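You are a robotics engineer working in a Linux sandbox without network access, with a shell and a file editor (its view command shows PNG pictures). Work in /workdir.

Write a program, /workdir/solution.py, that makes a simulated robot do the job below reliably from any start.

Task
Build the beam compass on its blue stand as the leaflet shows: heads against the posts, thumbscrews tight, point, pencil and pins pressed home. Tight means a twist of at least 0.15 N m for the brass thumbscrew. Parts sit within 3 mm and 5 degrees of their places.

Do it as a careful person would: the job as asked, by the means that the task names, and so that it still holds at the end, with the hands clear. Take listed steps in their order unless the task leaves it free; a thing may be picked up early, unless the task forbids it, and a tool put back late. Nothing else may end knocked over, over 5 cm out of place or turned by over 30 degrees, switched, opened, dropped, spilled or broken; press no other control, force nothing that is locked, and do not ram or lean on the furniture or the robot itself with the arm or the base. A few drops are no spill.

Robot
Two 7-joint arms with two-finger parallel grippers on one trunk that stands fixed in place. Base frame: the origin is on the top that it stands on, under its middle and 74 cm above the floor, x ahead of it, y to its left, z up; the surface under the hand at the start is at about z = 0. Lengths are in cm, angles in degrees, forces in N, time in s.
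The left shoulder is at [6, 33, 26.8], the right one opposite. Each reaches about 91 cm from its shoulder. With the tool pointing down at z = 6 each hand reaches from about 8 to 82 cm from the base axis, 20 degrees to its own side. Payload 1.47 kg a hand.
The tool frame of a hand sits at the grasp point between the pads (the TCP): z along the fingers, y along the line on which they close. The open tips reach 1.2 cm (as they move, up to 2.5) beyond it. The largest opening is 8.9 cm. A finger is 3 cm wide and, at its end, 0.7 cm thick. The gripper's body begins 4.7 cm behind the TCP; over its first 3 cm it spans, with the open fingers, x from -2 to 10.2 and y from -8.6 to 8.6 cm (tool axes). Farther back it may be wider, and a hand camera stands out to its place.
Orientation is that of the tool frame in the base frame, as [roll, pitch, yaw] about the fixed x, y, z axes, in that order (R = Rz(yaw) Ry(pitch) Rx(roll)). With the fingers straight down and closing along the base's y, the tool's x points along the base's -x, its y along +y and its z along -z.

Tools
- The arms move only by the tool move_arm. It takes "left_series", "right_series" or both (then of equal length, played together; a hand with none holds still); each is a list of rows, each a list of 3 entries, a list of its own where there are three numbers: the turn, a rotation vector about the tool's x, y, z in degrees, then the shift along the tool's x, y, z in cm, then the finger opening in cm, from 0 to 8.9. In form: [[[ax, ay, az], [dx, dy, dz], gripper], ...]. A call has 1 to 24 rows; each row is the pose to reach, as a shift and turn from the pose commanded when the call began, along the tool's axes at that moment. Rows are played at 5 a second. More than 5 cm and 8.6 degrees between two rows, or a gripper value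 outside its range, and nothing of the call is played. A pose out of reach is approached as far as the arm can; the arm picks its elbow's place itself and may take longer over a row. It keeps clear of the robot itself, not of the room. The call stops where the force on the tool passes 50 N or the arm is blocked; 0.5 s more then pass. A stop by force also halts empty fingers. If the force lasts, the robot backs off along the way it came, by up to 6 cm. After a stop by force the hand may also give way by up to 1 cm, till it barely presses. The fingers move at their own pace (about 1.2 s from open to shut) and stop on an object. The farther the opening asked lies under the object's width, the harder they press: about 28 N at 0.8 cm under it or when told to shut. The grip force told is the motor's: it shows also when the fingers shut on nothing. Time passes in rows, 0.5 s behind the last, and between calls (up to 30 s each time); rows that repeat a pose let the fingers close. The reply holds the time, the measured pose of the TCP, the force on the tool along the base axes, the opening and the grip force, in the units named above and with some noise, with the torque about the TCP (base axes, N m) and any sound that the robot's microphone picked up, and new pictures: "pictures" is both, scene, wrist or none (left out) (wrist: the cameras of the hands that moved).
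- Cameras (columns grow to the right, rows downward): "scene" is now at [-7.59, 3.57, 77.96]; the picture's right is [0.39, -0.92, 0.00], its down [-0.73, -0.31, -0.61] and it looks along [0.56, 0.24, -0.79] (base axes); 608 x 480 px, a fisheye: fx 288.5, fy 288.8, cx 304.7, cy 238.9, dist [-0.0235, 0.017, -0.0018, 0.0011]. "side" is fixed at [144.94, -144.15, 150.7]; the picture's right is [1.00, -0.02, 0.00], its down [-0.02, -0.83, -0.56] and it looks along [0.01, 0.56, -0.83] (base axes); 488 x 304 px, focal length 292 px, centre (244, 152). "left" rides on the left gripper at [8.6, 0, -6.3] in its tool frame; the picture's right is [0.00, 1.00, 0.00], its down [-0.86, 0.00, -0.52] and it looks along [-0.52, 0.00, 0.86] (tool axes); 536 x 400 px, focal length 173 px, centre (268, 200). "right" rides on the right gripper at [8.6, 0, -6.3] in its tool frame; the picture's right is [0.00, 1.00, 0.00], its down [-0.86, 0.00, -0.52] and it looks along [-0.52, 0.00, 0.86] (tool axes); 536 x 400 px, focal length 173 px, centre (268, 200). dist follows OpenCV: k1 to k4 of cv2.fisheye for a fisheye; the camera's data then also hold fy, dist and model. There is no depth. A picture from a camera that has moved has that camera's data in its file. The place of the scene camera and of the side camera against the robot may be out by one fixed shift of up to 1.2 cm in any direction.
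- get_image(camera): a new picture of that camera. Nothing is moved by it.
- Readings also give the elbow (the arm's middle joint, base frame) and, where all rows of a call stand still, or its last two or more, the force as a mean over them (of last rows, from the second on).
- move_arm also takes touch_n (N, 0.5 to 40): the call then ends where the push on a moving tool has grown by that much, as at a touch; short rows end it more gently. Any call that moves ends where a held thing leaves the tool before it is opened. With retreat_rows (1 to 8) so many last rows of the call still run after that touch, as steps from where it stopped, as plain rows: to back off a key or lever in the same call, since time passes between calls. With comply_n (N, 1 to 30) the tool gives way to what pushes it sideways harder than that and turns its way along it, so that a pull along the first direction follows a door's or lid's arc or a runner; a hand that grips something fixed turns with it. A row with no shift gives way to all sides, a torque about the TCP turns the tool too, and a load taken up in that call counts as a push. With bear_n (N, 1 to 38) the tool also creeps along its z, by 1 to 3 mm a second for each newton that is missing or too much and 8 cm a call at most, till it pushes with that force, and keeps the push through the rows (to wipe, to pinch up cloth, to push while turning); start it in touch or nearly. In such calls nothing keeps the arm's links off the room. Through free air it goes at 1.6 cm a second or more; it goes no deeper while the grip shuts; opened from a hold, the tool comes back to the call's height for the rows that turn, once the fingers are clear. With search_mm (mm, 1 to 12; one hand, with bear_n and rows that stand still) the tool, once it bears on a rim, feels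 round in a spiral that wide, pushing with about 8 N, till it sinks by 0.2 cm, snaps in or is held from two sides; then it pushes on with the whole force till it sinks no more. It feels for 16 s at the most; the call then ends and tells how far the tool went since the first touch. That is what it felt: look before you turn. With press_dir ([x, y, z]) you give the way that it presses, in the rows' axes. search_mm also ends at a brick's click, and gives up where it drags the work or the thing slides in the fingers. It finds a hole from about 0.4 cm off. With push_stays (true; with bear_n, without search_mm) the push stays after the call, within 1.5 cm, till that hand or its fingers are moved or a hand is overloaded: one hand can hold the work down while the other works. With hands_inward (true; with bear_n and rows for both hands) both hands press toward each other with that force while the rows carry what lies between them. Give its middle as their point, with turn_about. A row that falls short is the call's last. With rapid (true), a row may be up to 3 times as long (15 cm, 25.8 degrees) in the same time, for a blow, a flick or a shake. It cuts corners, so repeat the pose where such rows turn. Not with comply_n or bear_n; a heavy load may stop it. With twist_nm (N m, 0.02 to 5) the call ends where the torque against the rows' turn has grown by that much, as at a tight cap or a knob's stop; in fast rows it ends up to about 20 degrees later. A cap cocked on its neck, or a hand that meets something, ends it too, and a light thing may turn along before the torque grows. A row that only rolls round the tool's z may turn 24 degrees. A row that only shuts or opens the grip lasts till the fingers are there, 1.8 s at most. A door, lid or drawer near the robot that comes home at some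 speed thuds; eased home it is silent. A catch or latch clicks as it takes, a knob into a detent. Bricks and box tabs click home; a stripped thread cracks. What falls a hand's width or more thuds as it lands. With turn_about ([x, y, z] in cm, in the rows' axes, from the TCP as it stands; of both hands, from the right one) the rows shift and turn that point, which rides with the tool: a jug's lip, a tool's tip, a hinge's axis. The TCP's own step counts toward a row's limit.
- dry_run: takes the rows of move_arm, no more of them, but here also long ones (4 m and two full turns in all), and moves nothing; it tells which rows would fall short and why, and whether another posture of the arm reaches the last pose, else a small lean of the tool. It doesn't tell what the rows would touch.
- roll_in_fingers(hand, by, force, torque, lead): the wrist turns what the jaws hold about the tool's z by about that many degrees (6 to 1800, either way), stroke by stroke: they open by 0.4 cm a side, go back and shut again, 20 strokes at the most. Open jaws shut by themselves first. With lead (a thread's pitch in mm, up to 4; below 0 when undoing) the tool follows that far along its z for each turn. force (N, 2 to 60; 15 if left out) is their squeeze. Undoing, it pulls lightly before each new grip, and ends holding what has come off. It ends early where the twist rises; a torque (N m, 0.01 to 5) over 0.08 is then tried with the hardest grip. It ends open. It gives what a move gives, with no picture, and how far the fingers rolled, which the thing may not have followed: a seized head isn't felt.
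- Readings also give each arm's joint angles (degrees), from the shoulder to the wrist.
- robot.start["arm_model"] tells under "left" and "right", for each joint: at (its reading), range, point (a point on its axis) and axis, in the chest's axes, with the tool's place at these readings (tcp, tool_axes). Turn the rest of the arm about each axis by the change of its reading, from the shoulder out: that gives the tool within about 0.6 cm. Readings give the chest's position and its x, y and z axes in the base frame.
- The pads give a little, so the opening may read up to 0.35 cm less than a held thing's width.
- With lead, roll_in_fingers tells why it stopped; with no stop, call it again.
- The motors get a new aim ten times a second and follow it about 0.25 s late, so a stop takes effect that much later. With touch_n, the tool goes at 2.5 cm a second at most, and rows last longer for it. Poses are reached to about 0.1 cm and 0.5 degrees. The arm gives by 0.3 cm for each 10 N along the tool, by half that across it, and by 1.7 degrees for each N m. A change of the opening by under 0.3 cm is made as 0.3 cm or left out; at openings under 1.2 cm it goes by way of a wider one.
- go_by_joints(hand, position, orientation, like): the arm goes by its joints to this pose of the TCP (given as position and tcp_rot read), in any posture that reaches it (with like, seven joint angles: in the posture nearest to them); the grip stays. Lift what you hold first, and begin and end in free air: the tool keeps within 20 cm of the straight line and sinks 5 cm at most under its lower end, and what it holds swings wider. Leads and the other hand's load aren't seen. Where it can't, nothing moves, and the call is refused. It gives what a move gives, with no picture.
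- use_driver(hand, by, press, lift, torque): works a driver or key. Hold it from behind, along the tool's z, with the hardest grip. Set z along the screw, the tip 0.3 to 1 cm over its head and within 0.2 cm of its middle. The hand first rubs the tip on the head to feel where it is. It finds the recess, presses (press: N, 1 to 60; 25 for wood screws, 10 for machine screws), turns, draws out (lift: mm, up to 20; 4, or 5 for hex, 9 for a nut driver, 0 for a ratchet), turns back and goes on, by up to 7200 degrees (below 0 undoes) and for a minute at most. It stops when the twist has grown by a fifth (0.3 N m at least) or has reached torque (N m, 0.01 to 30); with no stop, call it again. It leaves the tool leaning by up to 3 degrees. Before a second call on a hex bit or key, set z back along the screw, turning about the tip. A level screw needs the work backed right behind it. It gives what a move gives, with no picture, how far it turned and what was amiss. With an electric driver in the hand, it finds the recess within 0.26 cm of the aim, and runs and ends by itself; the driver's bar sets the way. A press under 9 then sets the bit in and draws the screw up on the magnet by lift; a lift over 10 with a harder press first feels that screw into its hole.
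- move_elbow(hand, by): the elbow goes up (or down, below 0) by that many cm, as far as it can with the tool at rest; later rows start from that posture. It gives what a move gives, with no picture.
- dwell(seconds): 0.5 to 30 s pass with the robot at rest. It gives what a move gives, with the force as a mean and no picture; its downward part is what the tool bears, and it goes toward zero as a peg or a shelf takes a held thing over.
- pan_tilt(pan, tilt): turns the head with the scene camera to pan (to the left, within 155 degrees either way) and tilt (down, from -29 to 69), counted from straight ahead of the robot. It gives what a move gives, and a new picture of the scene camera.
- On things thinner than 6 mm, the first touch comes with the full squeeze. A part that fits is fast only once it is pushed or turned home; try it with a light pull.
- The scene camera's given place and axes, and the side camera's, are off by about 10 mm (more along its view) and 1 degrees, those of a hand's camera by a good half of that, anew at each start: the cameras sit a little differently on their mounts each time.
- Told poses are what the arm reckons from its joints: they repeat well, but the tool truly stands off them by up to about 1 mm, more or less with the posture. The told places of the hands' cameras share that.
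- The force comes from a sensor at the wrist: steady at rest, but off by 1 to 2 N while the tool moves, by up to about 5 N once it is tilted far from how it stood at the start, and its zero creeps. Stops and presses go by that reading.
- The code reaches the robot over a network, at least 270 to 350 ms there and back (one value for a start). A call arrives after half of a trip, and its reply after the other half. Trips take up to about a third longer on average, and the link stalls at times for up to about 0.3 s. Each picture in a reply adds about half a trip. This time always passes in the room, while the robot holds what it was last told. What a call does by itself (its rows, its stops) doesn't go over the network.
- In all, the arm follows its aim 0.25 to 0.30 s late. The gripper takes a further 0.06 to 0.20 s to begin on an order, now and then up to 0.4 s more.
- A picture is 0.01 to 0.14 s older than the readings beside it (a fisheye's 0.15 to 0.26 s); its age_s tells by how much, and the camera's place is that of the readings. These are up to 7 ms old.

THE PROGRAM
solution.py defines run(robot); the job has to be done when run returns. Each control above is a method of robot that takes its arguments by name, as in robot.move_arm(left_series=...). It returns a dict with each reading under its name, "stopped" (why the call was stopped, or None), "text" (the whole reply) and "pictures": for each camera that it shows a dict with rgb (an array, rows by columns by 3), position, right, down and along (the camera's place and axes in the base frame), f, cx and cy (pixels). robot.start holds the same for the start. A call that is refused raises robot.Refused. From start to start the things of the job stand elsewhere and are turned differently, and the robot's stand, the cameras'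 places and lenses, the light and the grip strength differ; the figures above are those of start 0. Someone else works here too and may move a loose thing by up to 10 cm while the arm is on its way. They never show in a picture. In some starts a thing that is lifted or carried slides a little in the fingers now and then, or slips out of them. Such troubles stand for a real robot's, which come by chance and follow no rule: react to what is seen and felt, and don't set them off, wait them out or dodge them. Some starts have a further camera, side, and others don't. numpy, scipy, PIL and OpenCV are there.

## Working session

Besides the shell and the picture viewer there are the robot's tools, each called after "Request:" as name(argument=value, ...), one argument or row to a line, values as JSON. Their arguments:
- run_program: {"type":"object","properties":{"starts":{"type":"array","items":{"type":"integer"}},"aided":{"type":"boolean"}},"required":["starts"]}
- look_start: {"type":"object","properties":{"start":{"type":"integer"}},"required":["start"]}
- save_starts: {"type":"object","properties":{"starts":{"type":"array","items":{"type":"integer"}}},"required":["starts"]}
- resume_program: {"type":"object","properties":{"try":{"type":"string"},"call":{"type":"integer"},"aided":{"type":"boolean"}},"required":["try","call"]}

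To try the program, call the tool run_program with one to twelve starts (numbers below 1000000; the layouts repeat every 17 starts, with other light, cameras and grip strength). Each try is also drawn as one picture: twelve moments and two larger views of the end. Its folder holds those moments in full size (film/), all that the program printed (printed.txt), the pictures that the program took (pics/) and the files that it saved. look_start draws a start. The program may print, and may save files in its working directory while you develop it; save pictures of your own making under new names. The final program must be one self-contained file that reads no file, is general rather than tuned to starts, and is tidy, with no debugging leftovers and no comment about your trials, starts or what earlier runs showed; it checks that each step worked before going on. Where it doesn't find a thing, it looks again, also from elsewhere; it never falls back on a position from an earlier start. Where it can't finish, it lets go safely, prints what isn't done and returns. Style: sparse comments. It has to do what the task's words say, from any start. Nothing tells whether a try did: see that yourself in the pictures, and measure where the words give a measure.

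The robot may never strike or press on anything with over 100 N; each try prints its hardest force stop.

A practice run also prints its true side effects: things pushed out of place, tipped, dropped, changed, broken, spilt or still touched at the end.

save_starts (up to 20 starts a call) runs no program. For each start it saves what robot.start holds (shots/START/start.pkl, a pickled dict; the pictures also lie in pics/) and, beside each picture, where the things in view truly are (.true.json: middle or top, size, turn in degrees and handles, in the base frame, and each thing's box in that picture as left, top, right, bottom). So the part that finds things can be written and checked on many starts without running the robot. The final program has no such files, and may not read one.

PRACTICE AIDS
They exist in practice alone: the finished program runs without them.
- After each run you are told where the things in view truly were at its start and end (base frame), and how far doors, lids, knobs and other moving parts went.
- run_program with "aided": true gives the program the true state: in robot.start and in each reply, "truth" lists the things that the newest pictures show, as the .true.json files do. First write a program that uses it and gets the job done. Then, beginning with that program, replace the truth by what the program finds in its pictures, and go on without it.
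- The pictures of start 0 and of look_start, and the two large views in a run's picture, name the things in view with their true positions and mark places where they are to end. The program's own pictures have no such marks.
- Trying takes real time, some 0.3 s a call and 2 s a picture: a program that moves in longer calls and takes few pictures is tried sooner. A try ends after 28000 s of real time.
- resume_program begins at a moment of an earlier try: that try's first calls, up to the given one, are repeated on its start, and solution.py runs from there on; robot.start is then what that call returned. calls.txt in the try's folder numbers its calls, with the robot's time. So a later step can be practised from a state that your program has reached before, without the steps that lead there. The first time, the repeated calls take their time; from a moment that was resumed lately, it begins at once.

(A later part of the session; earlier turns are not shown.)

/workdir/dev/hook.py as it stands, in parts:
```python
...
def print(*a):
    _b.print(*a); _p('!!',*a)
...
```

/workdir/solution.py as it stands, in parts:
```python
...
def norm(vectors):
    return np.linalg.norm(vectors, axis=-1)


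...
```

Request:
run_program(
  starts=[1015,1016,1017,1018,1019,1020,1021,1023,1026,1027,1028,1031],
)

```text
start 1015: the program ran to its end; ended at 1752 s after 765 calls; force stops 0; side effects: none; picture: runs/064_start1015/film.png
truly, at the start (base frame, cm): compass beam middle [51.1, -9.5, 2.3], turned -102.0 degrees; dark sliding head middle [41.5, -25.6, 2.7], turned -72.0 degrees; red sliding head middle [31.2, 18.5, 2.7], turned 179.0 degrees; brass thumbscrew middle [40.6, -44.4, 1.7], turned -67.0 degrees; steel centre point middle [48.5, -28.0, 4.9], turned 90.0 degrees; black stop pin middle [44.3, -45.7, 1.5], turned 141.0 degrees; brass thumbscrew middle [39.9, 33.0, 1.7], turned 51.0 degrees; blue pencil stub middle [48.6, 18.0, 4.9], turned 90.0 degrees; black stop pin middle [44.3, 29.6, 1.5], turned 124.0 degrees; compass stand middle [39.5, -5.0, 4.6], turned 90.0 degrees; compass leaflet middle [16.2, 2.0, 13.3], turned 88.0 degrees; compass board middle [44.5, -5.0, 2.2], turned 90.0 degrees
truly, at the end (base frame, cm): compass beam middle [39.0, -5.0, 7.6], turned 90.0 degrees; dark sliding head middle [40.2, -15.6, 7.7], turned 88.0 degrees; red sliding head middle [40.4, 5.4, 7.7], turned 88.0 degrees; brass thumbscrew middle [39.0, -15.5, 10.6], turned 121.0 degrees; steel centre point middle [41.7, -15.6, 7.3], turned 142.0 degrees; black stop pin middle [38.9, -19.8, 8.8], turned 73.0 degrees; brass thumbscrew middle [39.2, 5.5, 10.6], turned -155.0 degrees; blue pencil stub middle [41.9, 5.4, 7.3], turned 23.0 degrees; black stop pin middle [39.2, 9.8, 8.7], turned 73.0 degrees; compass stand middle [39.5, -5.0, 4.6], turned 90.0 degrees; compass board middle [44.5, -5.0, 2.2], turned 90.0 degrees
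the beam: the left hand was stopped: stopped in row 4 (left hand): the held thing left the tool; the commanded pose is now the measured one
the right thumbscrew: the right hand was stopped: stopped in row 4 (right hand): the held thing left the tool; the commanded pose is now the measured one
the left thumbscrew: it has slid in the fingers
The compass is built.

start 1016: the program ran to its end; ended at 1607 s after 700 calls; force stops 0; side effects: none; picture: runs/064_start1016/film.png
truly, at the start (base frame, cm): compass beam middle [53.4, -8.3, 2.4], turned -81.0 degrees; dark sliding head middle [33.8, -29.7, 2.7], turned 3.0 degrees; red sliding head middle [37.6, 16.6, 2.7], turned -125.0 degrees; brass thumbscrew middle [33.5, -45.5, 1.7], turned -99.0 degrees; steel centre point middle [48.5, -28.0, 4.9], turned 90.0 degrees; black stop pin middle [42.2, -36.5, 1.5], turned 105.0 degrees; brass thumbscrew middle [41.7, 25.9, 1.7], turned 61.0 degrees; blue pencil stub middle [48.6, 18.0, 4.9], turned 90.0 degrees; black stop pin middle [45.9, 28.4, 1.5], turned -140.0 degrees; compass stand middle [39.5, -5.0, 4.6], turned 90.0 degrees; compass leaflet middle [17.1, -2.9, 13.3], turned 89.0 degrees; compass board middle [44.5, -5.0, 2.2], turned 90.0 degrees
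truly, at the end (base frame, cm): compass beam middle [39.1, -5.0, 7.6], turned -90.0 degrees; dark sliding head middle [40.4, -15.6, 7.7], turned 89.0 degrees; red sliding head middle [40.4, 5.5, 7.7], turned 89.0 degrees; brass thumbscrew middle [39.2, -15.5, 10.6], turned 162.0 degrees; steel centre point middle [41.9, -15.6, 7.3], turned -30.0 degrees; black stop pin middle [39.1, -19.8, 8.7], turned -45.0 degrees; brass thumbscrew middle [39.3, 5.5, 10.6], turned -168.0 degrees; blue pencil stub middle [42.0, 5.4, 7.3], turned 17.0 degrees; black stop pin middle [39.2, 9.8, 8.7], turned 74.0 degrees; compass stand middle [39.6, -5.0, 4.6], turned 90.0 degrees; compass board middle [44.5, -5.0, 2.2], turned 90.0 degrees
The compass is built.

start 1017: the program ran to its end; ended at 1591 s after 696 calls; force stops 0; side effects: none; picture: runs/064_start1017/film.png
truly, at the start (base frame, cm): compass beam middle [55.5, 6.4, 1.8], turned 69.0 degrees; dark sliding head middle [30.9, -15.1, 2.7], turned 23.0 degrees; red sliding head middle [29.5, 32.0, 2.7], turned -133.0 degrees; brass thumbscrew middle [38.4, -22.3, 1.7], turned 42.0 degrees; steel centre point middle [48.5, -17.9, 4.9], turned 90.0 degrees; black stop pin middle [42.5, -30.1, 1.5], turned 95.0 degrees; brass thumbscrew middle [39.8, 38.1, 1.7], turned 5.0 degrees; blue pencil stub middle [48.6, 28.0, 4.9], turned 90.0 degrees; black stop pin middle [46.8, 38.1, 1.5], turned 89.0 degrees; compass stand middle [39.5, 5.0, 4.6], turned 90.0 degrees; compass leaflet middle [16.7, 2.1, 13.3], turned 91.0 degrees; compass board middle [44.5, 5.0, 2.2], turned 90.0 degrees
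truly, at the end (base frame, cm): compass beam middle [39.0, 4.9, 7.6], turned -90.0 degrees; dark sliding head middle [40.3, -5.6, 7.7], turned 89.0 degrees; red sliding head middle [40.3, 15.4, 7.7], turned 89.0 degrees; brass thumbscrew middle [39.1, -5.6, 10.6], turned 80.0 degrees; steel centre point middle [41.8, -5.6, 7.3], turned 146.0 degrees; black stop pin middle [39.0, -9.9, 8.7], turned -73.0 degrees; brass thumbscrew middle [39.2, 15.5, 10.6], turned -170.0 degrees; blue pencil stub middle [41.9, 15.4, 7.3], turned 29.0 degrees; black stop pin middle [39.1, 19.7, 8.7], turned 45.0 degrees; compass stand middle [39.5, 4.9, 4.6], turned 90.0 degrees; compass board middle [44.5, 5.0, 2.2], turned 90.0 degrees
The compass is built.

start 1018: the program ran to its end; ended at 1573 s after 711 calls; force stops 0; side effects: none; picture: runs/064_start1018/film.png
truly, at the start (base frame, cm): compass beam middle [54.1, 9.2, 2.7], turned 91.0 degrees; dark sliding head middle [42.3, -17.4, 2.7], turned -27.0 degrees; red sliding head middle [36.3, 29.8, 2.7], turned -68.0 degrees; brass thumbscrew middle [37.5, -31.1, 1.7], turned -118.0 degrees; steel centre point middle [48.5, -17.9, 4.9], turned 90.0 degrees; brass thumbscrew middle [39.1, 40.7, 1.7], turned 132.0 degrees; blue pencil stub middle [48.6, 28.0, 4.9], turned 90.0 degrees; black stop pin middle [45.3, 38.4, 1.5], turned -129.0 degrees; compass stand middle [39.5, 5.0, 4.6], turned 90.0 degrees; compass board middle [44.5, 5.0, 2.2], turned 90.0 degrees; compass leaflet middle [16.7, 3.3, 13.3], turned 92.0 degrees
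truly, at the end (base frame, cm): compass beam middle [39.0, 5.0, 7.6], turned 89.0 degrees; dark sliding head middle [40.2, -5.5, 7.7], turned 88.0 degrees; red sliding head middle [40.4, 15.5, 7.7], turned 88.0 degrees; brass thumbscrew middle [39.0, -5.4, 10.6], turned 139.0 degrees; steel centre point middle [41.7, -5.5, 7.3], turned 151.0 degrees; black stop pin middle [38.9, -9.8, 8.8], turned -73.0 degrees; brass thumbscrew middle [39.3, 15.5, 10.6], turned -144.0 degrees; blue pencil stub middle [42.0, 15.5, 7.3], turned 22.0 degrees; black stop pin middle [39.3, 19.8, 8.7], turned 74.0 degrees; compass stand middle [39.5, 5.1, 4.6], turned 89.0 degrees; compass board middle [44.5, 5.0, 2.2], turned 90.0 degrees
The compass is built.

start 1019: the program ran to its end; ended at 1508 s after 667 calls; force stops 0; side effects: none; picture: runs/064_start1019/film.png
truly, at the start (base frame, cm): compass beam middle [52.4, -1.2, 2.5], turned -110.0 degrees; dark sliding head middle [32.2, -33.2, 2.7], turned 102.0 degrees; red sliding head middle [34.9, 13.4, 2.7], turned 81.0 degrees; brass thumbscrew middle [34.3, -43.4, 1.7], turned -126.0 degrees; steel centre point middle [48.5, -28.0, 4.9], turned 90.0 degrees; black stop pin middle [47.0, -41.2, 1.5], turned 136.0 degrees; brass thumbscrew middle [35.3, 32.5, 1.7], turned 161.0 degrees; blue pencil stub middle [48.6, 18.0, 4.9], turned 90.0 degrees; black stop pin middle [43.8, 28.5, 1.5], turned -159.0 degrees; compass stand middle [39.5, -5.0, 4.6], turned 90.0 degrees; compass board middle [44.5, -5.0, 2.2], turned 90.0 degrees; compass leaflet middle [16.8, -1.6, 13.3], turned 91.0 degrees
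truly, at the end (base frame, cm): compass beam middle [39.0, -5.2, 7.6], turned 90.0 degrees; dark sliding head middle [40.2, -15.7, 7.7], turned 89.0 degrees; red sliding head middle [40.3, 5.3, 7.7], turned 89.0 degrees; brass thumbscrew middle [39.0, -15.6, 10.6], turned 160.0 degrees; steel centre point middle [41.7, -15.7, 7.3], turned 152.0 degrees; black stop pin middle [38.9, -20.0, 8.7], turned -75.0 degrees; brass thumbscrew middle [39.2, 5.3, 10.6], turned -150.0 degrees; blue pencil stub middle [41.8, 5.3, 7.3], turned 35.0 degrees; black stop pin middle [39.1, 9.6, 8.7], turned 43.0 degrees; compass stand middle [39.5, -5.2, 4.6], turned 90.0 degrees; compass board middle [44.5, -5.0, 2.2], turned 90.0 degrees
The compass is built.

start 1020: the program ran to its end; ended at 1426 s after 668 calls; force stops 0; side effects: none; picture: runs/064_start1020/film.png
truly, at the start (base frame, cm): compass beam middle [53.7, 2.5, 1.8], turned 69.0 degrees; dark sliding head middle [32.8, -14.5, 2.7], turned 43.0 degrees; red sliding head middle [30.1, 21.2, 2.7], turned 16.0 degrees; brass thumbscrew middle [33.1, -23.3, 1.7], turned -160.0 degrees; steel centre point middle [48.5, -17.9, 4.9], turned 90.0 degrees; black stop pin middle [48.1, -29.3, 1.5], turned 120.0 degrees; brass thumbscrew middle [38.5, 36.0, 3.0], turned 90.0 degrees; blue pencil stub middle [48.6, 28.0, 4.9], turned 90.0 degrees; black stop pin middle [43.8, 33.2, 1.5], turned 105.0 degrees; compass stand middle [39.5, 5.0, 4.6], turned 90.0 degrees; compass board middle [44.5, 5.0, 2.2], turned 90.0 degrees; compass leaflet middle [15.7, 2.4, 13.3], turned 89.0 degrees
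truly, at the end (base frame, cm): compass beam middle [39.0, 5.1, 7.6], turned -90.0 degrees; dark sliding head middle [40.2, -5.5, 7.7], turned 88.0 degrees; red sliding head middle [40.4, 15.5, 7.7], turned 88.0 degrees; brass thumbscrew middle [39.1, -5.4, 10.6], turned 137.0 degrees; steel centre point middle [41.8, -5.5, 7.3], turned 164.0 degrees; black stop pin middle [39.0, -9.7, 8.7], turned -74.0 degrees; brass thumbscrew middle [39.2, 15.6, 10.6], turned -100.0 degrees; blue pencil stub middle [41.9, 15.5, 7.3], turned 33.0 degrees; black stop pin middle [39.2, 19.9, 8.7], turned 105.0 degrees; compass stand middle [39.5, 5.1, 4.6], turned 90.0 degrees; compass board middle [44.5, 5.0, 2.2], turned 90.0 degrees
The compass is built.

start 1021: the program ran to its end; ended at 1455 s after 642 calls; force stops 0; side effects: none; picture: runs/064_start1021/film.png
truly, at the start (base frame, cm): compass beam middle [51.8, 9.2, 1.8], turned -91.0 degrees; dark sliding head middle [34.0, -15.3, 2.7], turned -121.0 degrees; red sliding head middle [37.1, 28.4, 2.7], turned 96.0 degrees; brass thumbscrew middle [37.1, -31.1, 1.7], turned 146.0 degrees; steel centre point middle [48.5, -17.9, 4.9], turned 90.0 degrees; black stop pin middle [45.6, -23.3, 1.5], turned -165.0 degrees; brass thumbscrew middle [37.8, 44.0, 1.7], turned 168.0 degrees; blue pencil stub middle [48.6, 28.0, 4.9], turned 90.0 degrees; black stop pin middle [44.2, 43.7, 1.5], turned -150.0 degrees
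truly, at the end (base frame, cm): compass beam middle [39.0, 4.9, 7.6], turned 90.0 degrees; dark sliding head middle [40.3, -5.6, 7.7], turned 89.0 degrees; red sliding head middle [40.3, 15.4, 7.7], turned 89.0 degrees; brass thumbscrew middle [39.2, -5.6, 10.6], turned 131.0 degrees; steel centre point middle [41.9, -5.6, 7.3], turned 151.0 degrees; black stop pin middle [39.1, -9.9, 8.7], turned -104.0 degrees; brass thumbscrew middle [39.1, 15.4, 10.6], turned -160.0 degrees; blue pencil stub middle [41.8, 15.3, 7.3], turned 25.0 degrees; black stop pin middle [39.0, 19.7, 8.7], turned 74.0 degrees; compass stand middle [39.5, 4.9, 4.6], turned 90.0 degrees; compass board middle [44.5, 5.0, 2.2], turned 90.0 degrees
The compass is built.

start 1023: the program ran to its end; ended at 1608 s after 694 calls; force stops 0; side effects: none; picture: runs/064_start1023/film.png
truly, at the start (base frame, cm): compass beam middle [52.3, 2.1, 2.4], turned -105.0 degrees; dark sliding head middle [33.3, -29.4, 2.7], turned -159.0 degrees; red sliding head middle [31.1, 26.9, 2.7], turned -14.0 degrees; brass thumbscrew middle [37.4, -37.6, 1.7], turned -13.0 degrees; steel centre point middle [48.5, -22.9, 4.9], turned 90.0 degrees; black stop pin middle [42.6, -37.2, 1.5], turned 170.0 degrees; brass thumbscrew middle [37.8, 35.2, 1.7], turned 116.0 degrees; blue pencil stub middle [48.6, 23.0, 4.9], turned 90.0 degrees; black stop pin middle [48.5, 34.7, 1.5], turned 127.0 degrees; compass stand middle [39.5, 0.0, 4.6], turned 90.0 degrees; compass leaflet middle [16.4, -1.1, 13.3], turned 91.0 degrees; compass board middle [44.5, 0.0, 2.2], turned 90.0 degrees
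truly, at the end (base frame, cm): compass beam middle [39.0, -0.2, 7.6], turned 90.0 degrees; dark sliding head middle [40.2, -10.7, 7.7], turned 88.0 degrees; red sliding head middle [40.4, 10.3, 7.7], turned 89.0 degrees; brass thumbscrew middle [39.1, -10.7, 10.6], turned 165.0 degrees; steel centre point middle [41.8, -10.7, 7.3], turned 149.0 degrees; black stop pin middle [39.0, -15.0, 8.7], turned -105.0 degrees; brass thumbscrew middle [39.2, 10.4, 10.6], turned -149.0 degrees; blue pencil stub middle [41.9, 10.3, 7.3], turned 30.0 degrees; black stop pin middle [39.2, 14.6, 8.7], turned 75.0 degrees
The compass is built.

start 1026: the program ran to its end; ended at 1499 s after 679 calls; force stops 0; side effects: none; picture: runs/064_start1026/film.png
truly, at the start (base frame, cm): compass beam middle [54.2, -2.0, 2.7], turned -82.0 degrees; dark sliding head middle [33.8, -24.9, 2.7], turned -59.0 degrees; red sliding head middle [39.5, 20.3, 2.7], turned -163.0 degrees; brass thumbscrew middle [37.8, -33.1, 1.7], turned 176.0 degrees; steel centre point middle [48.5, -22.9, 4.9], turned 90.0 degrees; brass thumbscrew middle [37.4, 37.4, 1.7], turned 175.0 degrees; blue pencil stub middle [48.6, 23.0, 4.9], turned 90.0 degrees; compass leaflet middle [16.5, 2.8, 13.3], turned 91.0 degrees; compass board middle [44.5, 0.0, 2.2], turned 90.0 degrees
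truly, at the end (base frame, cm): compass beam middle [39.0, 0.0, 7.6], turned -90.0 degrees; dark sliding head middle [40.1, -10.7, 7.7], turned 89.0 degrees; red sliding head middle [40.3, 10.4, 7.7], turned 88.0 degrees; brass thumbscrew middle [38.9, -10.6, 10.6], turned 168.0 degrees; steel centre point middle [41.7, -10.7, 7.3], turned 148.0 degrees; black stop pin middle [38.9, -14.8, 8.7], turned -76.0 degrees; brass thumbscrew middle [39.0, 10.5, 10.6], turned -180.0 degrees; blue pencil stub middle [41.8, 10.4, 7.3], turned 26.0 degrees; black stop pin middle [39.1, 14.8, 8.8], turned 74.0 degrees
The compass is built.

start 1027: the program ran to its end; ended at 1648 s after 696 calls; force stops 0; side effects: none; picture: runs/064_start1027/film.png
truly, at the start (base frame, cm): compass beam middle [51.7, 0.4, 2.4], turned 69.0 degrees; dark sliding head middle [28.7, -25.3, 2.7], turned 112.0 degrees; red sliding head middle [37.5, 20.1, 2.7], turned -81.0 degrees; brass thumbscrew middle [39.3, -37.9, 1.7], turned -145.0 degrees; steel centre point middle [48.5, -22.9, 4.9], turned 90.0 degrees; black stop pin middle [41.8, -29.2, 1.5], turned 123.0 degrees; brass thumbscrew middle [37.2, 28.5, 1.7], turned 130.0 degrees; blue pencil stub middle [48.6, 23.0, 4.9], turned 90.0 degrees; black stop pin middle [47.2, 29.7, 1.5], turned -94.0 degrees; compass stand middle [39.5, 0.0, 4.6], turned 90.0 degrees; compass board middle [44.5, 0.0, 2.2], turned 90.0 degrees; compass leaflet middle [16.2, 1.0, 13.3], turned 88.0 degrees
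truly, at the end (base frame, cm): compass beam middle [39.1, -0.1, 7.6], turned -90.0 degrees; dark sliding head middle [40.3, -10.5, 7.7], turned 89.0 degrees; red sliding head middle [40.4, 10.4, 7.7], turned 88.0 degrees; brass thumbscrew middle [39.1, -10.5, 10.6], turned 162.0 degrees; steel centre point middle [41.8, -10.6, 7.3], turned 149.0 degrees; black stop pin middle [39.0, -14.9, 8.7], turned -103.0 degrees; brass thumbscrew middle [39.2, 10.5, 10.6], turned -163.0 degrees; blue pencil stub middle [41.9, 10.4, 7.3], turned 26.0 degrees; black stop pin middle [39.2, 14.7, 8.7], turned 40.0 degrees
The compass is built.

start 1028: the program ran to its end; ended at 1622 s after 718 calls; force stops 0; side effects: none; picture: runs/064_start1028/film.png
truly, at the start (base frame, cm): compass beam middle [54.0, 0.0, 2.7], turned 90.0 degrees; dark sliding head middle [33.0, -25.2, 2.7], turned -93.0 degrees; red sliding head middle [38.0, 22.1, 2.7], turned -148.0 degrees; brass thumbscrew middle [41.2, -32.1, 1.7], turned 18.0 degrees; steel centre point middle [48.5, -23.0, 4.9], turned 90.0 degrees; black stop pin middle [43.2, -39.4, 1.5], turned -96.0 degrees; brass thumbscrew middle [40.0, 39.5, 1.7], turned -140.0 degrees; blue pencil stub middle [48.6, 23.0, 4.9], turned 90.0 degrees; black stop pin middle [46.3, 38.3, 1.5], turned 132.0 degrees; compass stand middle [39.5, 0.0, 4.6], turned 90.0 degrees; compass board middle [44.5, 0.0, 2.2], turned 90.0 degrees; compass leaflet middle [16.1, -2.3, 13.3], turned 91.0 degrees
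truly, at the end (base frame, cm): compass beam middle [39.1, -0.1, 7.6], turned -90.0 degrees; dark sliding head middle [40.3, -10.6, 7.7], turned 89.0 degrees; red sliding head middle [40.4, 10.4, 7.7], turned 89.0 degrees; brass thumbscrew middle [39.1, -10.5, 10.6], turned 138.0 degrees; steel centre point middle [41.8, -10.6, 7.3], turned 150.0 degrees; black stop pin middle [39.1, -14.9, 8.7], turned -73.0 degrees; brass thumbscrew middle [39.2, 10.4, 10.6], turned -176.0 degrees; blue pencil stub middle [41.9, 10.4, 7.3], turned 33.0 degrees; black stop pin middle [39.2, 14.7, 8.7], turned 44.0 degrees
The compass is built.

start 1031: the program ran to its end; ended at 1504 s after 665 calls; force stops 0; side effects: none; picture: runs/064_start1031/film.png
truly, at the start (base frame, cm): compass beam middle [54.0, -5.0, 2.7], turned 90.0 degrees; dark sliding head middle [31.6, -27.5, 2.7], turned -79.0 degrees; red sliding head middle [43.6, 19.3, 2.7], turned 24.0 degrees; brass thumbscrew middle [35.8, -32.7, 1.7], turned 146.0 degrees; steel centre point middle [48.5, -28.0, 4.9], turned 90.0 degrees; black stop pin middle [46.6, -41.5, 1.5], turned 176.0 degrees; brass thumbscrew middle [42.5, 37.0, 1.3], turned 81.0 degrees; blue pencil stub middle [48.6, 18.0, 4.9], turned 90.0 degrees; black stop pin middle [45.2, 29.1, 1.5], turned -139.0 degrees; compass stand middle [39.5, -5.0, 4.6], turned 90.0 degrees; compass leaflet middle [16.5, -5.3, 13.3], turned 92.0 degrees; compass board middle [44.5, -5.0, 2.2], turned 90.0 degrees
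truly, at the end (base frame, cm): compass beam middle [39.2, -5.1, 7.6], turned -90.0 degrees; dark sliding head middle [40.4, -15.6, 7.7], turned 89.0 degrees; red sliding head middle [40.5, 5.4, 7.7], turned 89.0 degrees; brass thumbscrew middle [39.3, -15.5, 10.6], turned 168.0 degrees; steel centre point middle [42.0, -15.6, 7.3], turned 135.0 degrees; black stop pin middle [39.2, -19.9, 8.7], turned -108.0 degrees; brass thumbscrew middle [39.3, 5.4, 10.6], turned -106.0 degrees; blue pencil stub middle [42.0, 5.4, 7.3], turned 23.0 degrees; black stop pin middle [39.3, 9.7, 8.7], turned 46.0 degrees; compass stand middle [39.7, -5.1, 4.6], turned 90.0 degrees; compass board middle [44.5, -5.0, 2.2], turned 90.0 degrees; compass leaflet middle [16.5, -5.3, 13.3], turned 92.0 degrees
The compass is built.
```

```bash
cd /workdir && cp -r src dev/src_v7 && cp solution.py dev/solution_v7.py && ls -d runs/064*
```

```text
runs/064_start1015
runs/064_start1016
runs/064_start1017
runs/064_start1018
runs/064_start1019
runs/064_start1020
runs/064_start1021
runs/064_start1023
runs/064_start1026
runs/064_start1027
runs/064_start1028
runs/064_start1031
```

```bash
cd /workdir && cmp solution.py runs/064_start1015/solution.py && echo same-file && grep -n -i "truth\|open(\|pickle\|trace\|debug\|start [0-9]" solution.py; python3 - <<'E'
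import numpy as np
# stand centre (x,y) at the end, then beam, dark, red, right screw, point, right pin, left screw, pencil, left pin, as reported for run 064
R={1015:(-5,(39.5,-5.0),[(39.0,-5.0),(40.2,-15.6),(40.4,5.4),(39.0,-15.5),(41.7,-15.6),(38.9,-19.8),(39.2,5.5),(41.9,5.4),(39.2,9.8)]),
1016:(-5,(39.6,-5.0),[(39.1,-5.0),(40.4,-15.6),(40.4,5.5),(39.2,-15.5),(41.9,-15.6),(39.1,-19.8),(39.3,5.5),(42.0,5.4),(39.2,9.8)]),
1017:(5,(39.5,4.9),[(39.0,4.9),(40.3,-5.6),(40.3,15.4),(39.1,-5.6),(41.8,-5.6),(39.0,-9.9),(39.2,15.5),(41.9,15.4),(39.1,19.7)]),
1018:(5,(39.5,5.1),[(39.0,5.0),(40.2,-5.5),(40.4,15.5),(39.0,-5.4),(41.7,-5.5),(38.9,-9.8),(39.3,15.5),(42.0,15.5),(39.3,19.8)]),
1019:(-5,(39.5,-5.2),[(39.0,-5.2),(40.2,-15.7),(40.3,5.3),(39.0,-15.6),(41.7,-15.7),(38.9,-20.0),(39.2,5.3),(41.8,5.3),(39.1,9.6)]),
1020:(5,(39.5,5.1),[(39.0,5.1),(40.2,-5.5),(40.4,15.5),(39.1,-5.4),(41.8,-5.5),(39.0,-9.7),(39.2,15.6),(41.9,15.5),(39.2,19.9)]),
1021:(5,(39.5,4.9),[(39.0,4.9),(40.3,-5.6),(40.3,15.4),(39.2,-5.6),(41.9,-5.6),(39.1,-9.9),(39.1,15.4),(41.8,15.3),(39.0,19.7)]),
1023:(0,None,[(39.0,-0.2),(40.2,-10.7),(40.4,10.3),(39.1,-10.7),(41.8,-10.7),(39.0,-15.0),(39.2,10.4),(41.9,10.3),(39.2,14.6)]),
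1026:(0,None,[(39.0,0.0),(40.1,-10.7),(40.3,10.4),(38.9,-10.6),(41.7,-10.7),(38.9,-14.8),(39.0,10.5),(41.8,10.4),(39.1,14.8)]),
1027:(0,None,[(39.1,-0.1),(40.3,-10.5),(40.4,10.4),(39.1,-10.5),(41.8,-10.6),(39.0,-14.9),(39.2,10.5),(41.9,10.4),(39.2,14.7)]),
1028:(0,None,[(39.1,-0.1),(40.3,-10.6),(40.4,10.4),(39.1,-10.5),(41.8,-10.6),(39.1,-14.9),(39.2,10.4),(41.9,10.4),(39.2,14.7)]),
1031:(-5,(39.7,-5.1),[(39.2,-5.1),(40.4,-15.6),(40.5,5.4),(39.3,-15.5),(42.0,-15.6),(39.2,-19.9),(39.3,5.4),(42.0,5.4),(39.3,9.7)])}
due=np.array([(0,0),(1.25,-10.5),(1.25,10.5),(0,-10.5),(2.8,-10.5),(0,-14.8),(0,10.5),(2.8,10.5),(0,14.8)])
for n,(yc,st,P) in R.items():
    P=np.array(P); f=lambda o:np.linalg.norm(P-due-o,axis=1).max()
    print(n,'vs beam %.2f'%f(P[0]),'vs stand','%.2f'%f((st[0]-.5,st[1])) if st else '  - ','vs first place of stand %.2f'%f((39,yc)))
E
```

```text
same-file
1015 vs beam 0.20 vs stand 0.20 vs first place of stand 0.20
1016 vs beam 0.20 vs stand 0.20 vs first place of stand 0.30
1017 vs beam 0.22 vs stand 0.22 vs first place of stand 0.20
1018 vs beam 0.30 vs stand 0.32 vs first place of stand 0.30
1019 vs beam 0.20 vs stand 0.20 vs first place of stand 0.28
1020 vs beam 0.20 vs stand 0.20 vs first place of stand 0.22
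1021 vs beam 0.20 vs stand 0.20 vs first place of stand 0.22
1023 vs beam 0.22 vs stand   -  vs first place of stand 0.28
1026 vs beam 0.25 vs stand   -  vs first place of stand 0.25
1027 vs beam 0.14 vs stand   -  vs first place of stand 0.22
1028 vs beam 0.10 vs stand   -  vs first place of stand 0.22
1031 vs beam 0.14 vs stand 0.14 vs first place of stand 0.32
```

View /workdir/runs/064_start1015/film.png

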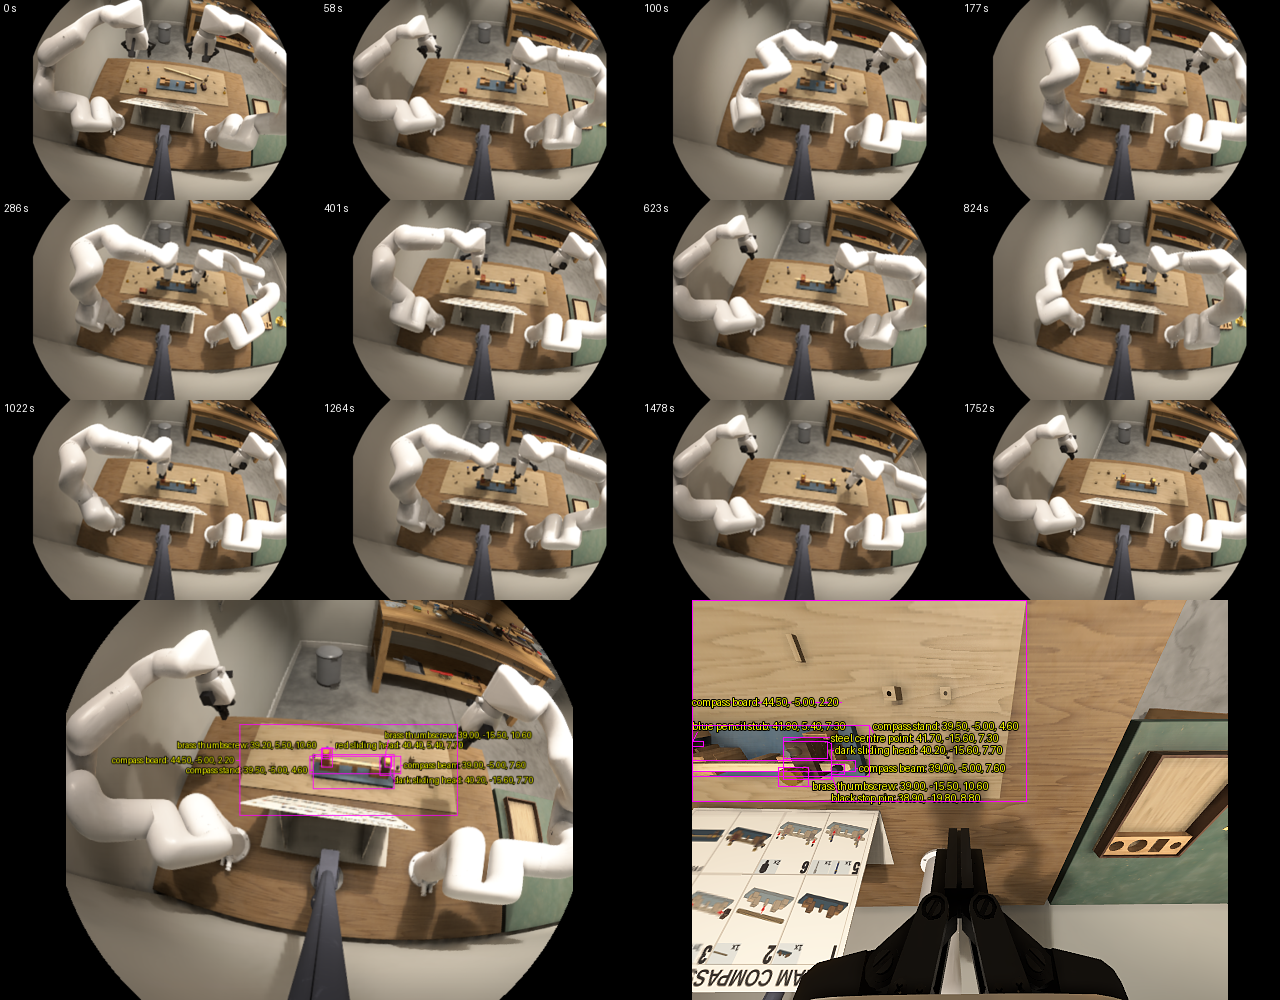

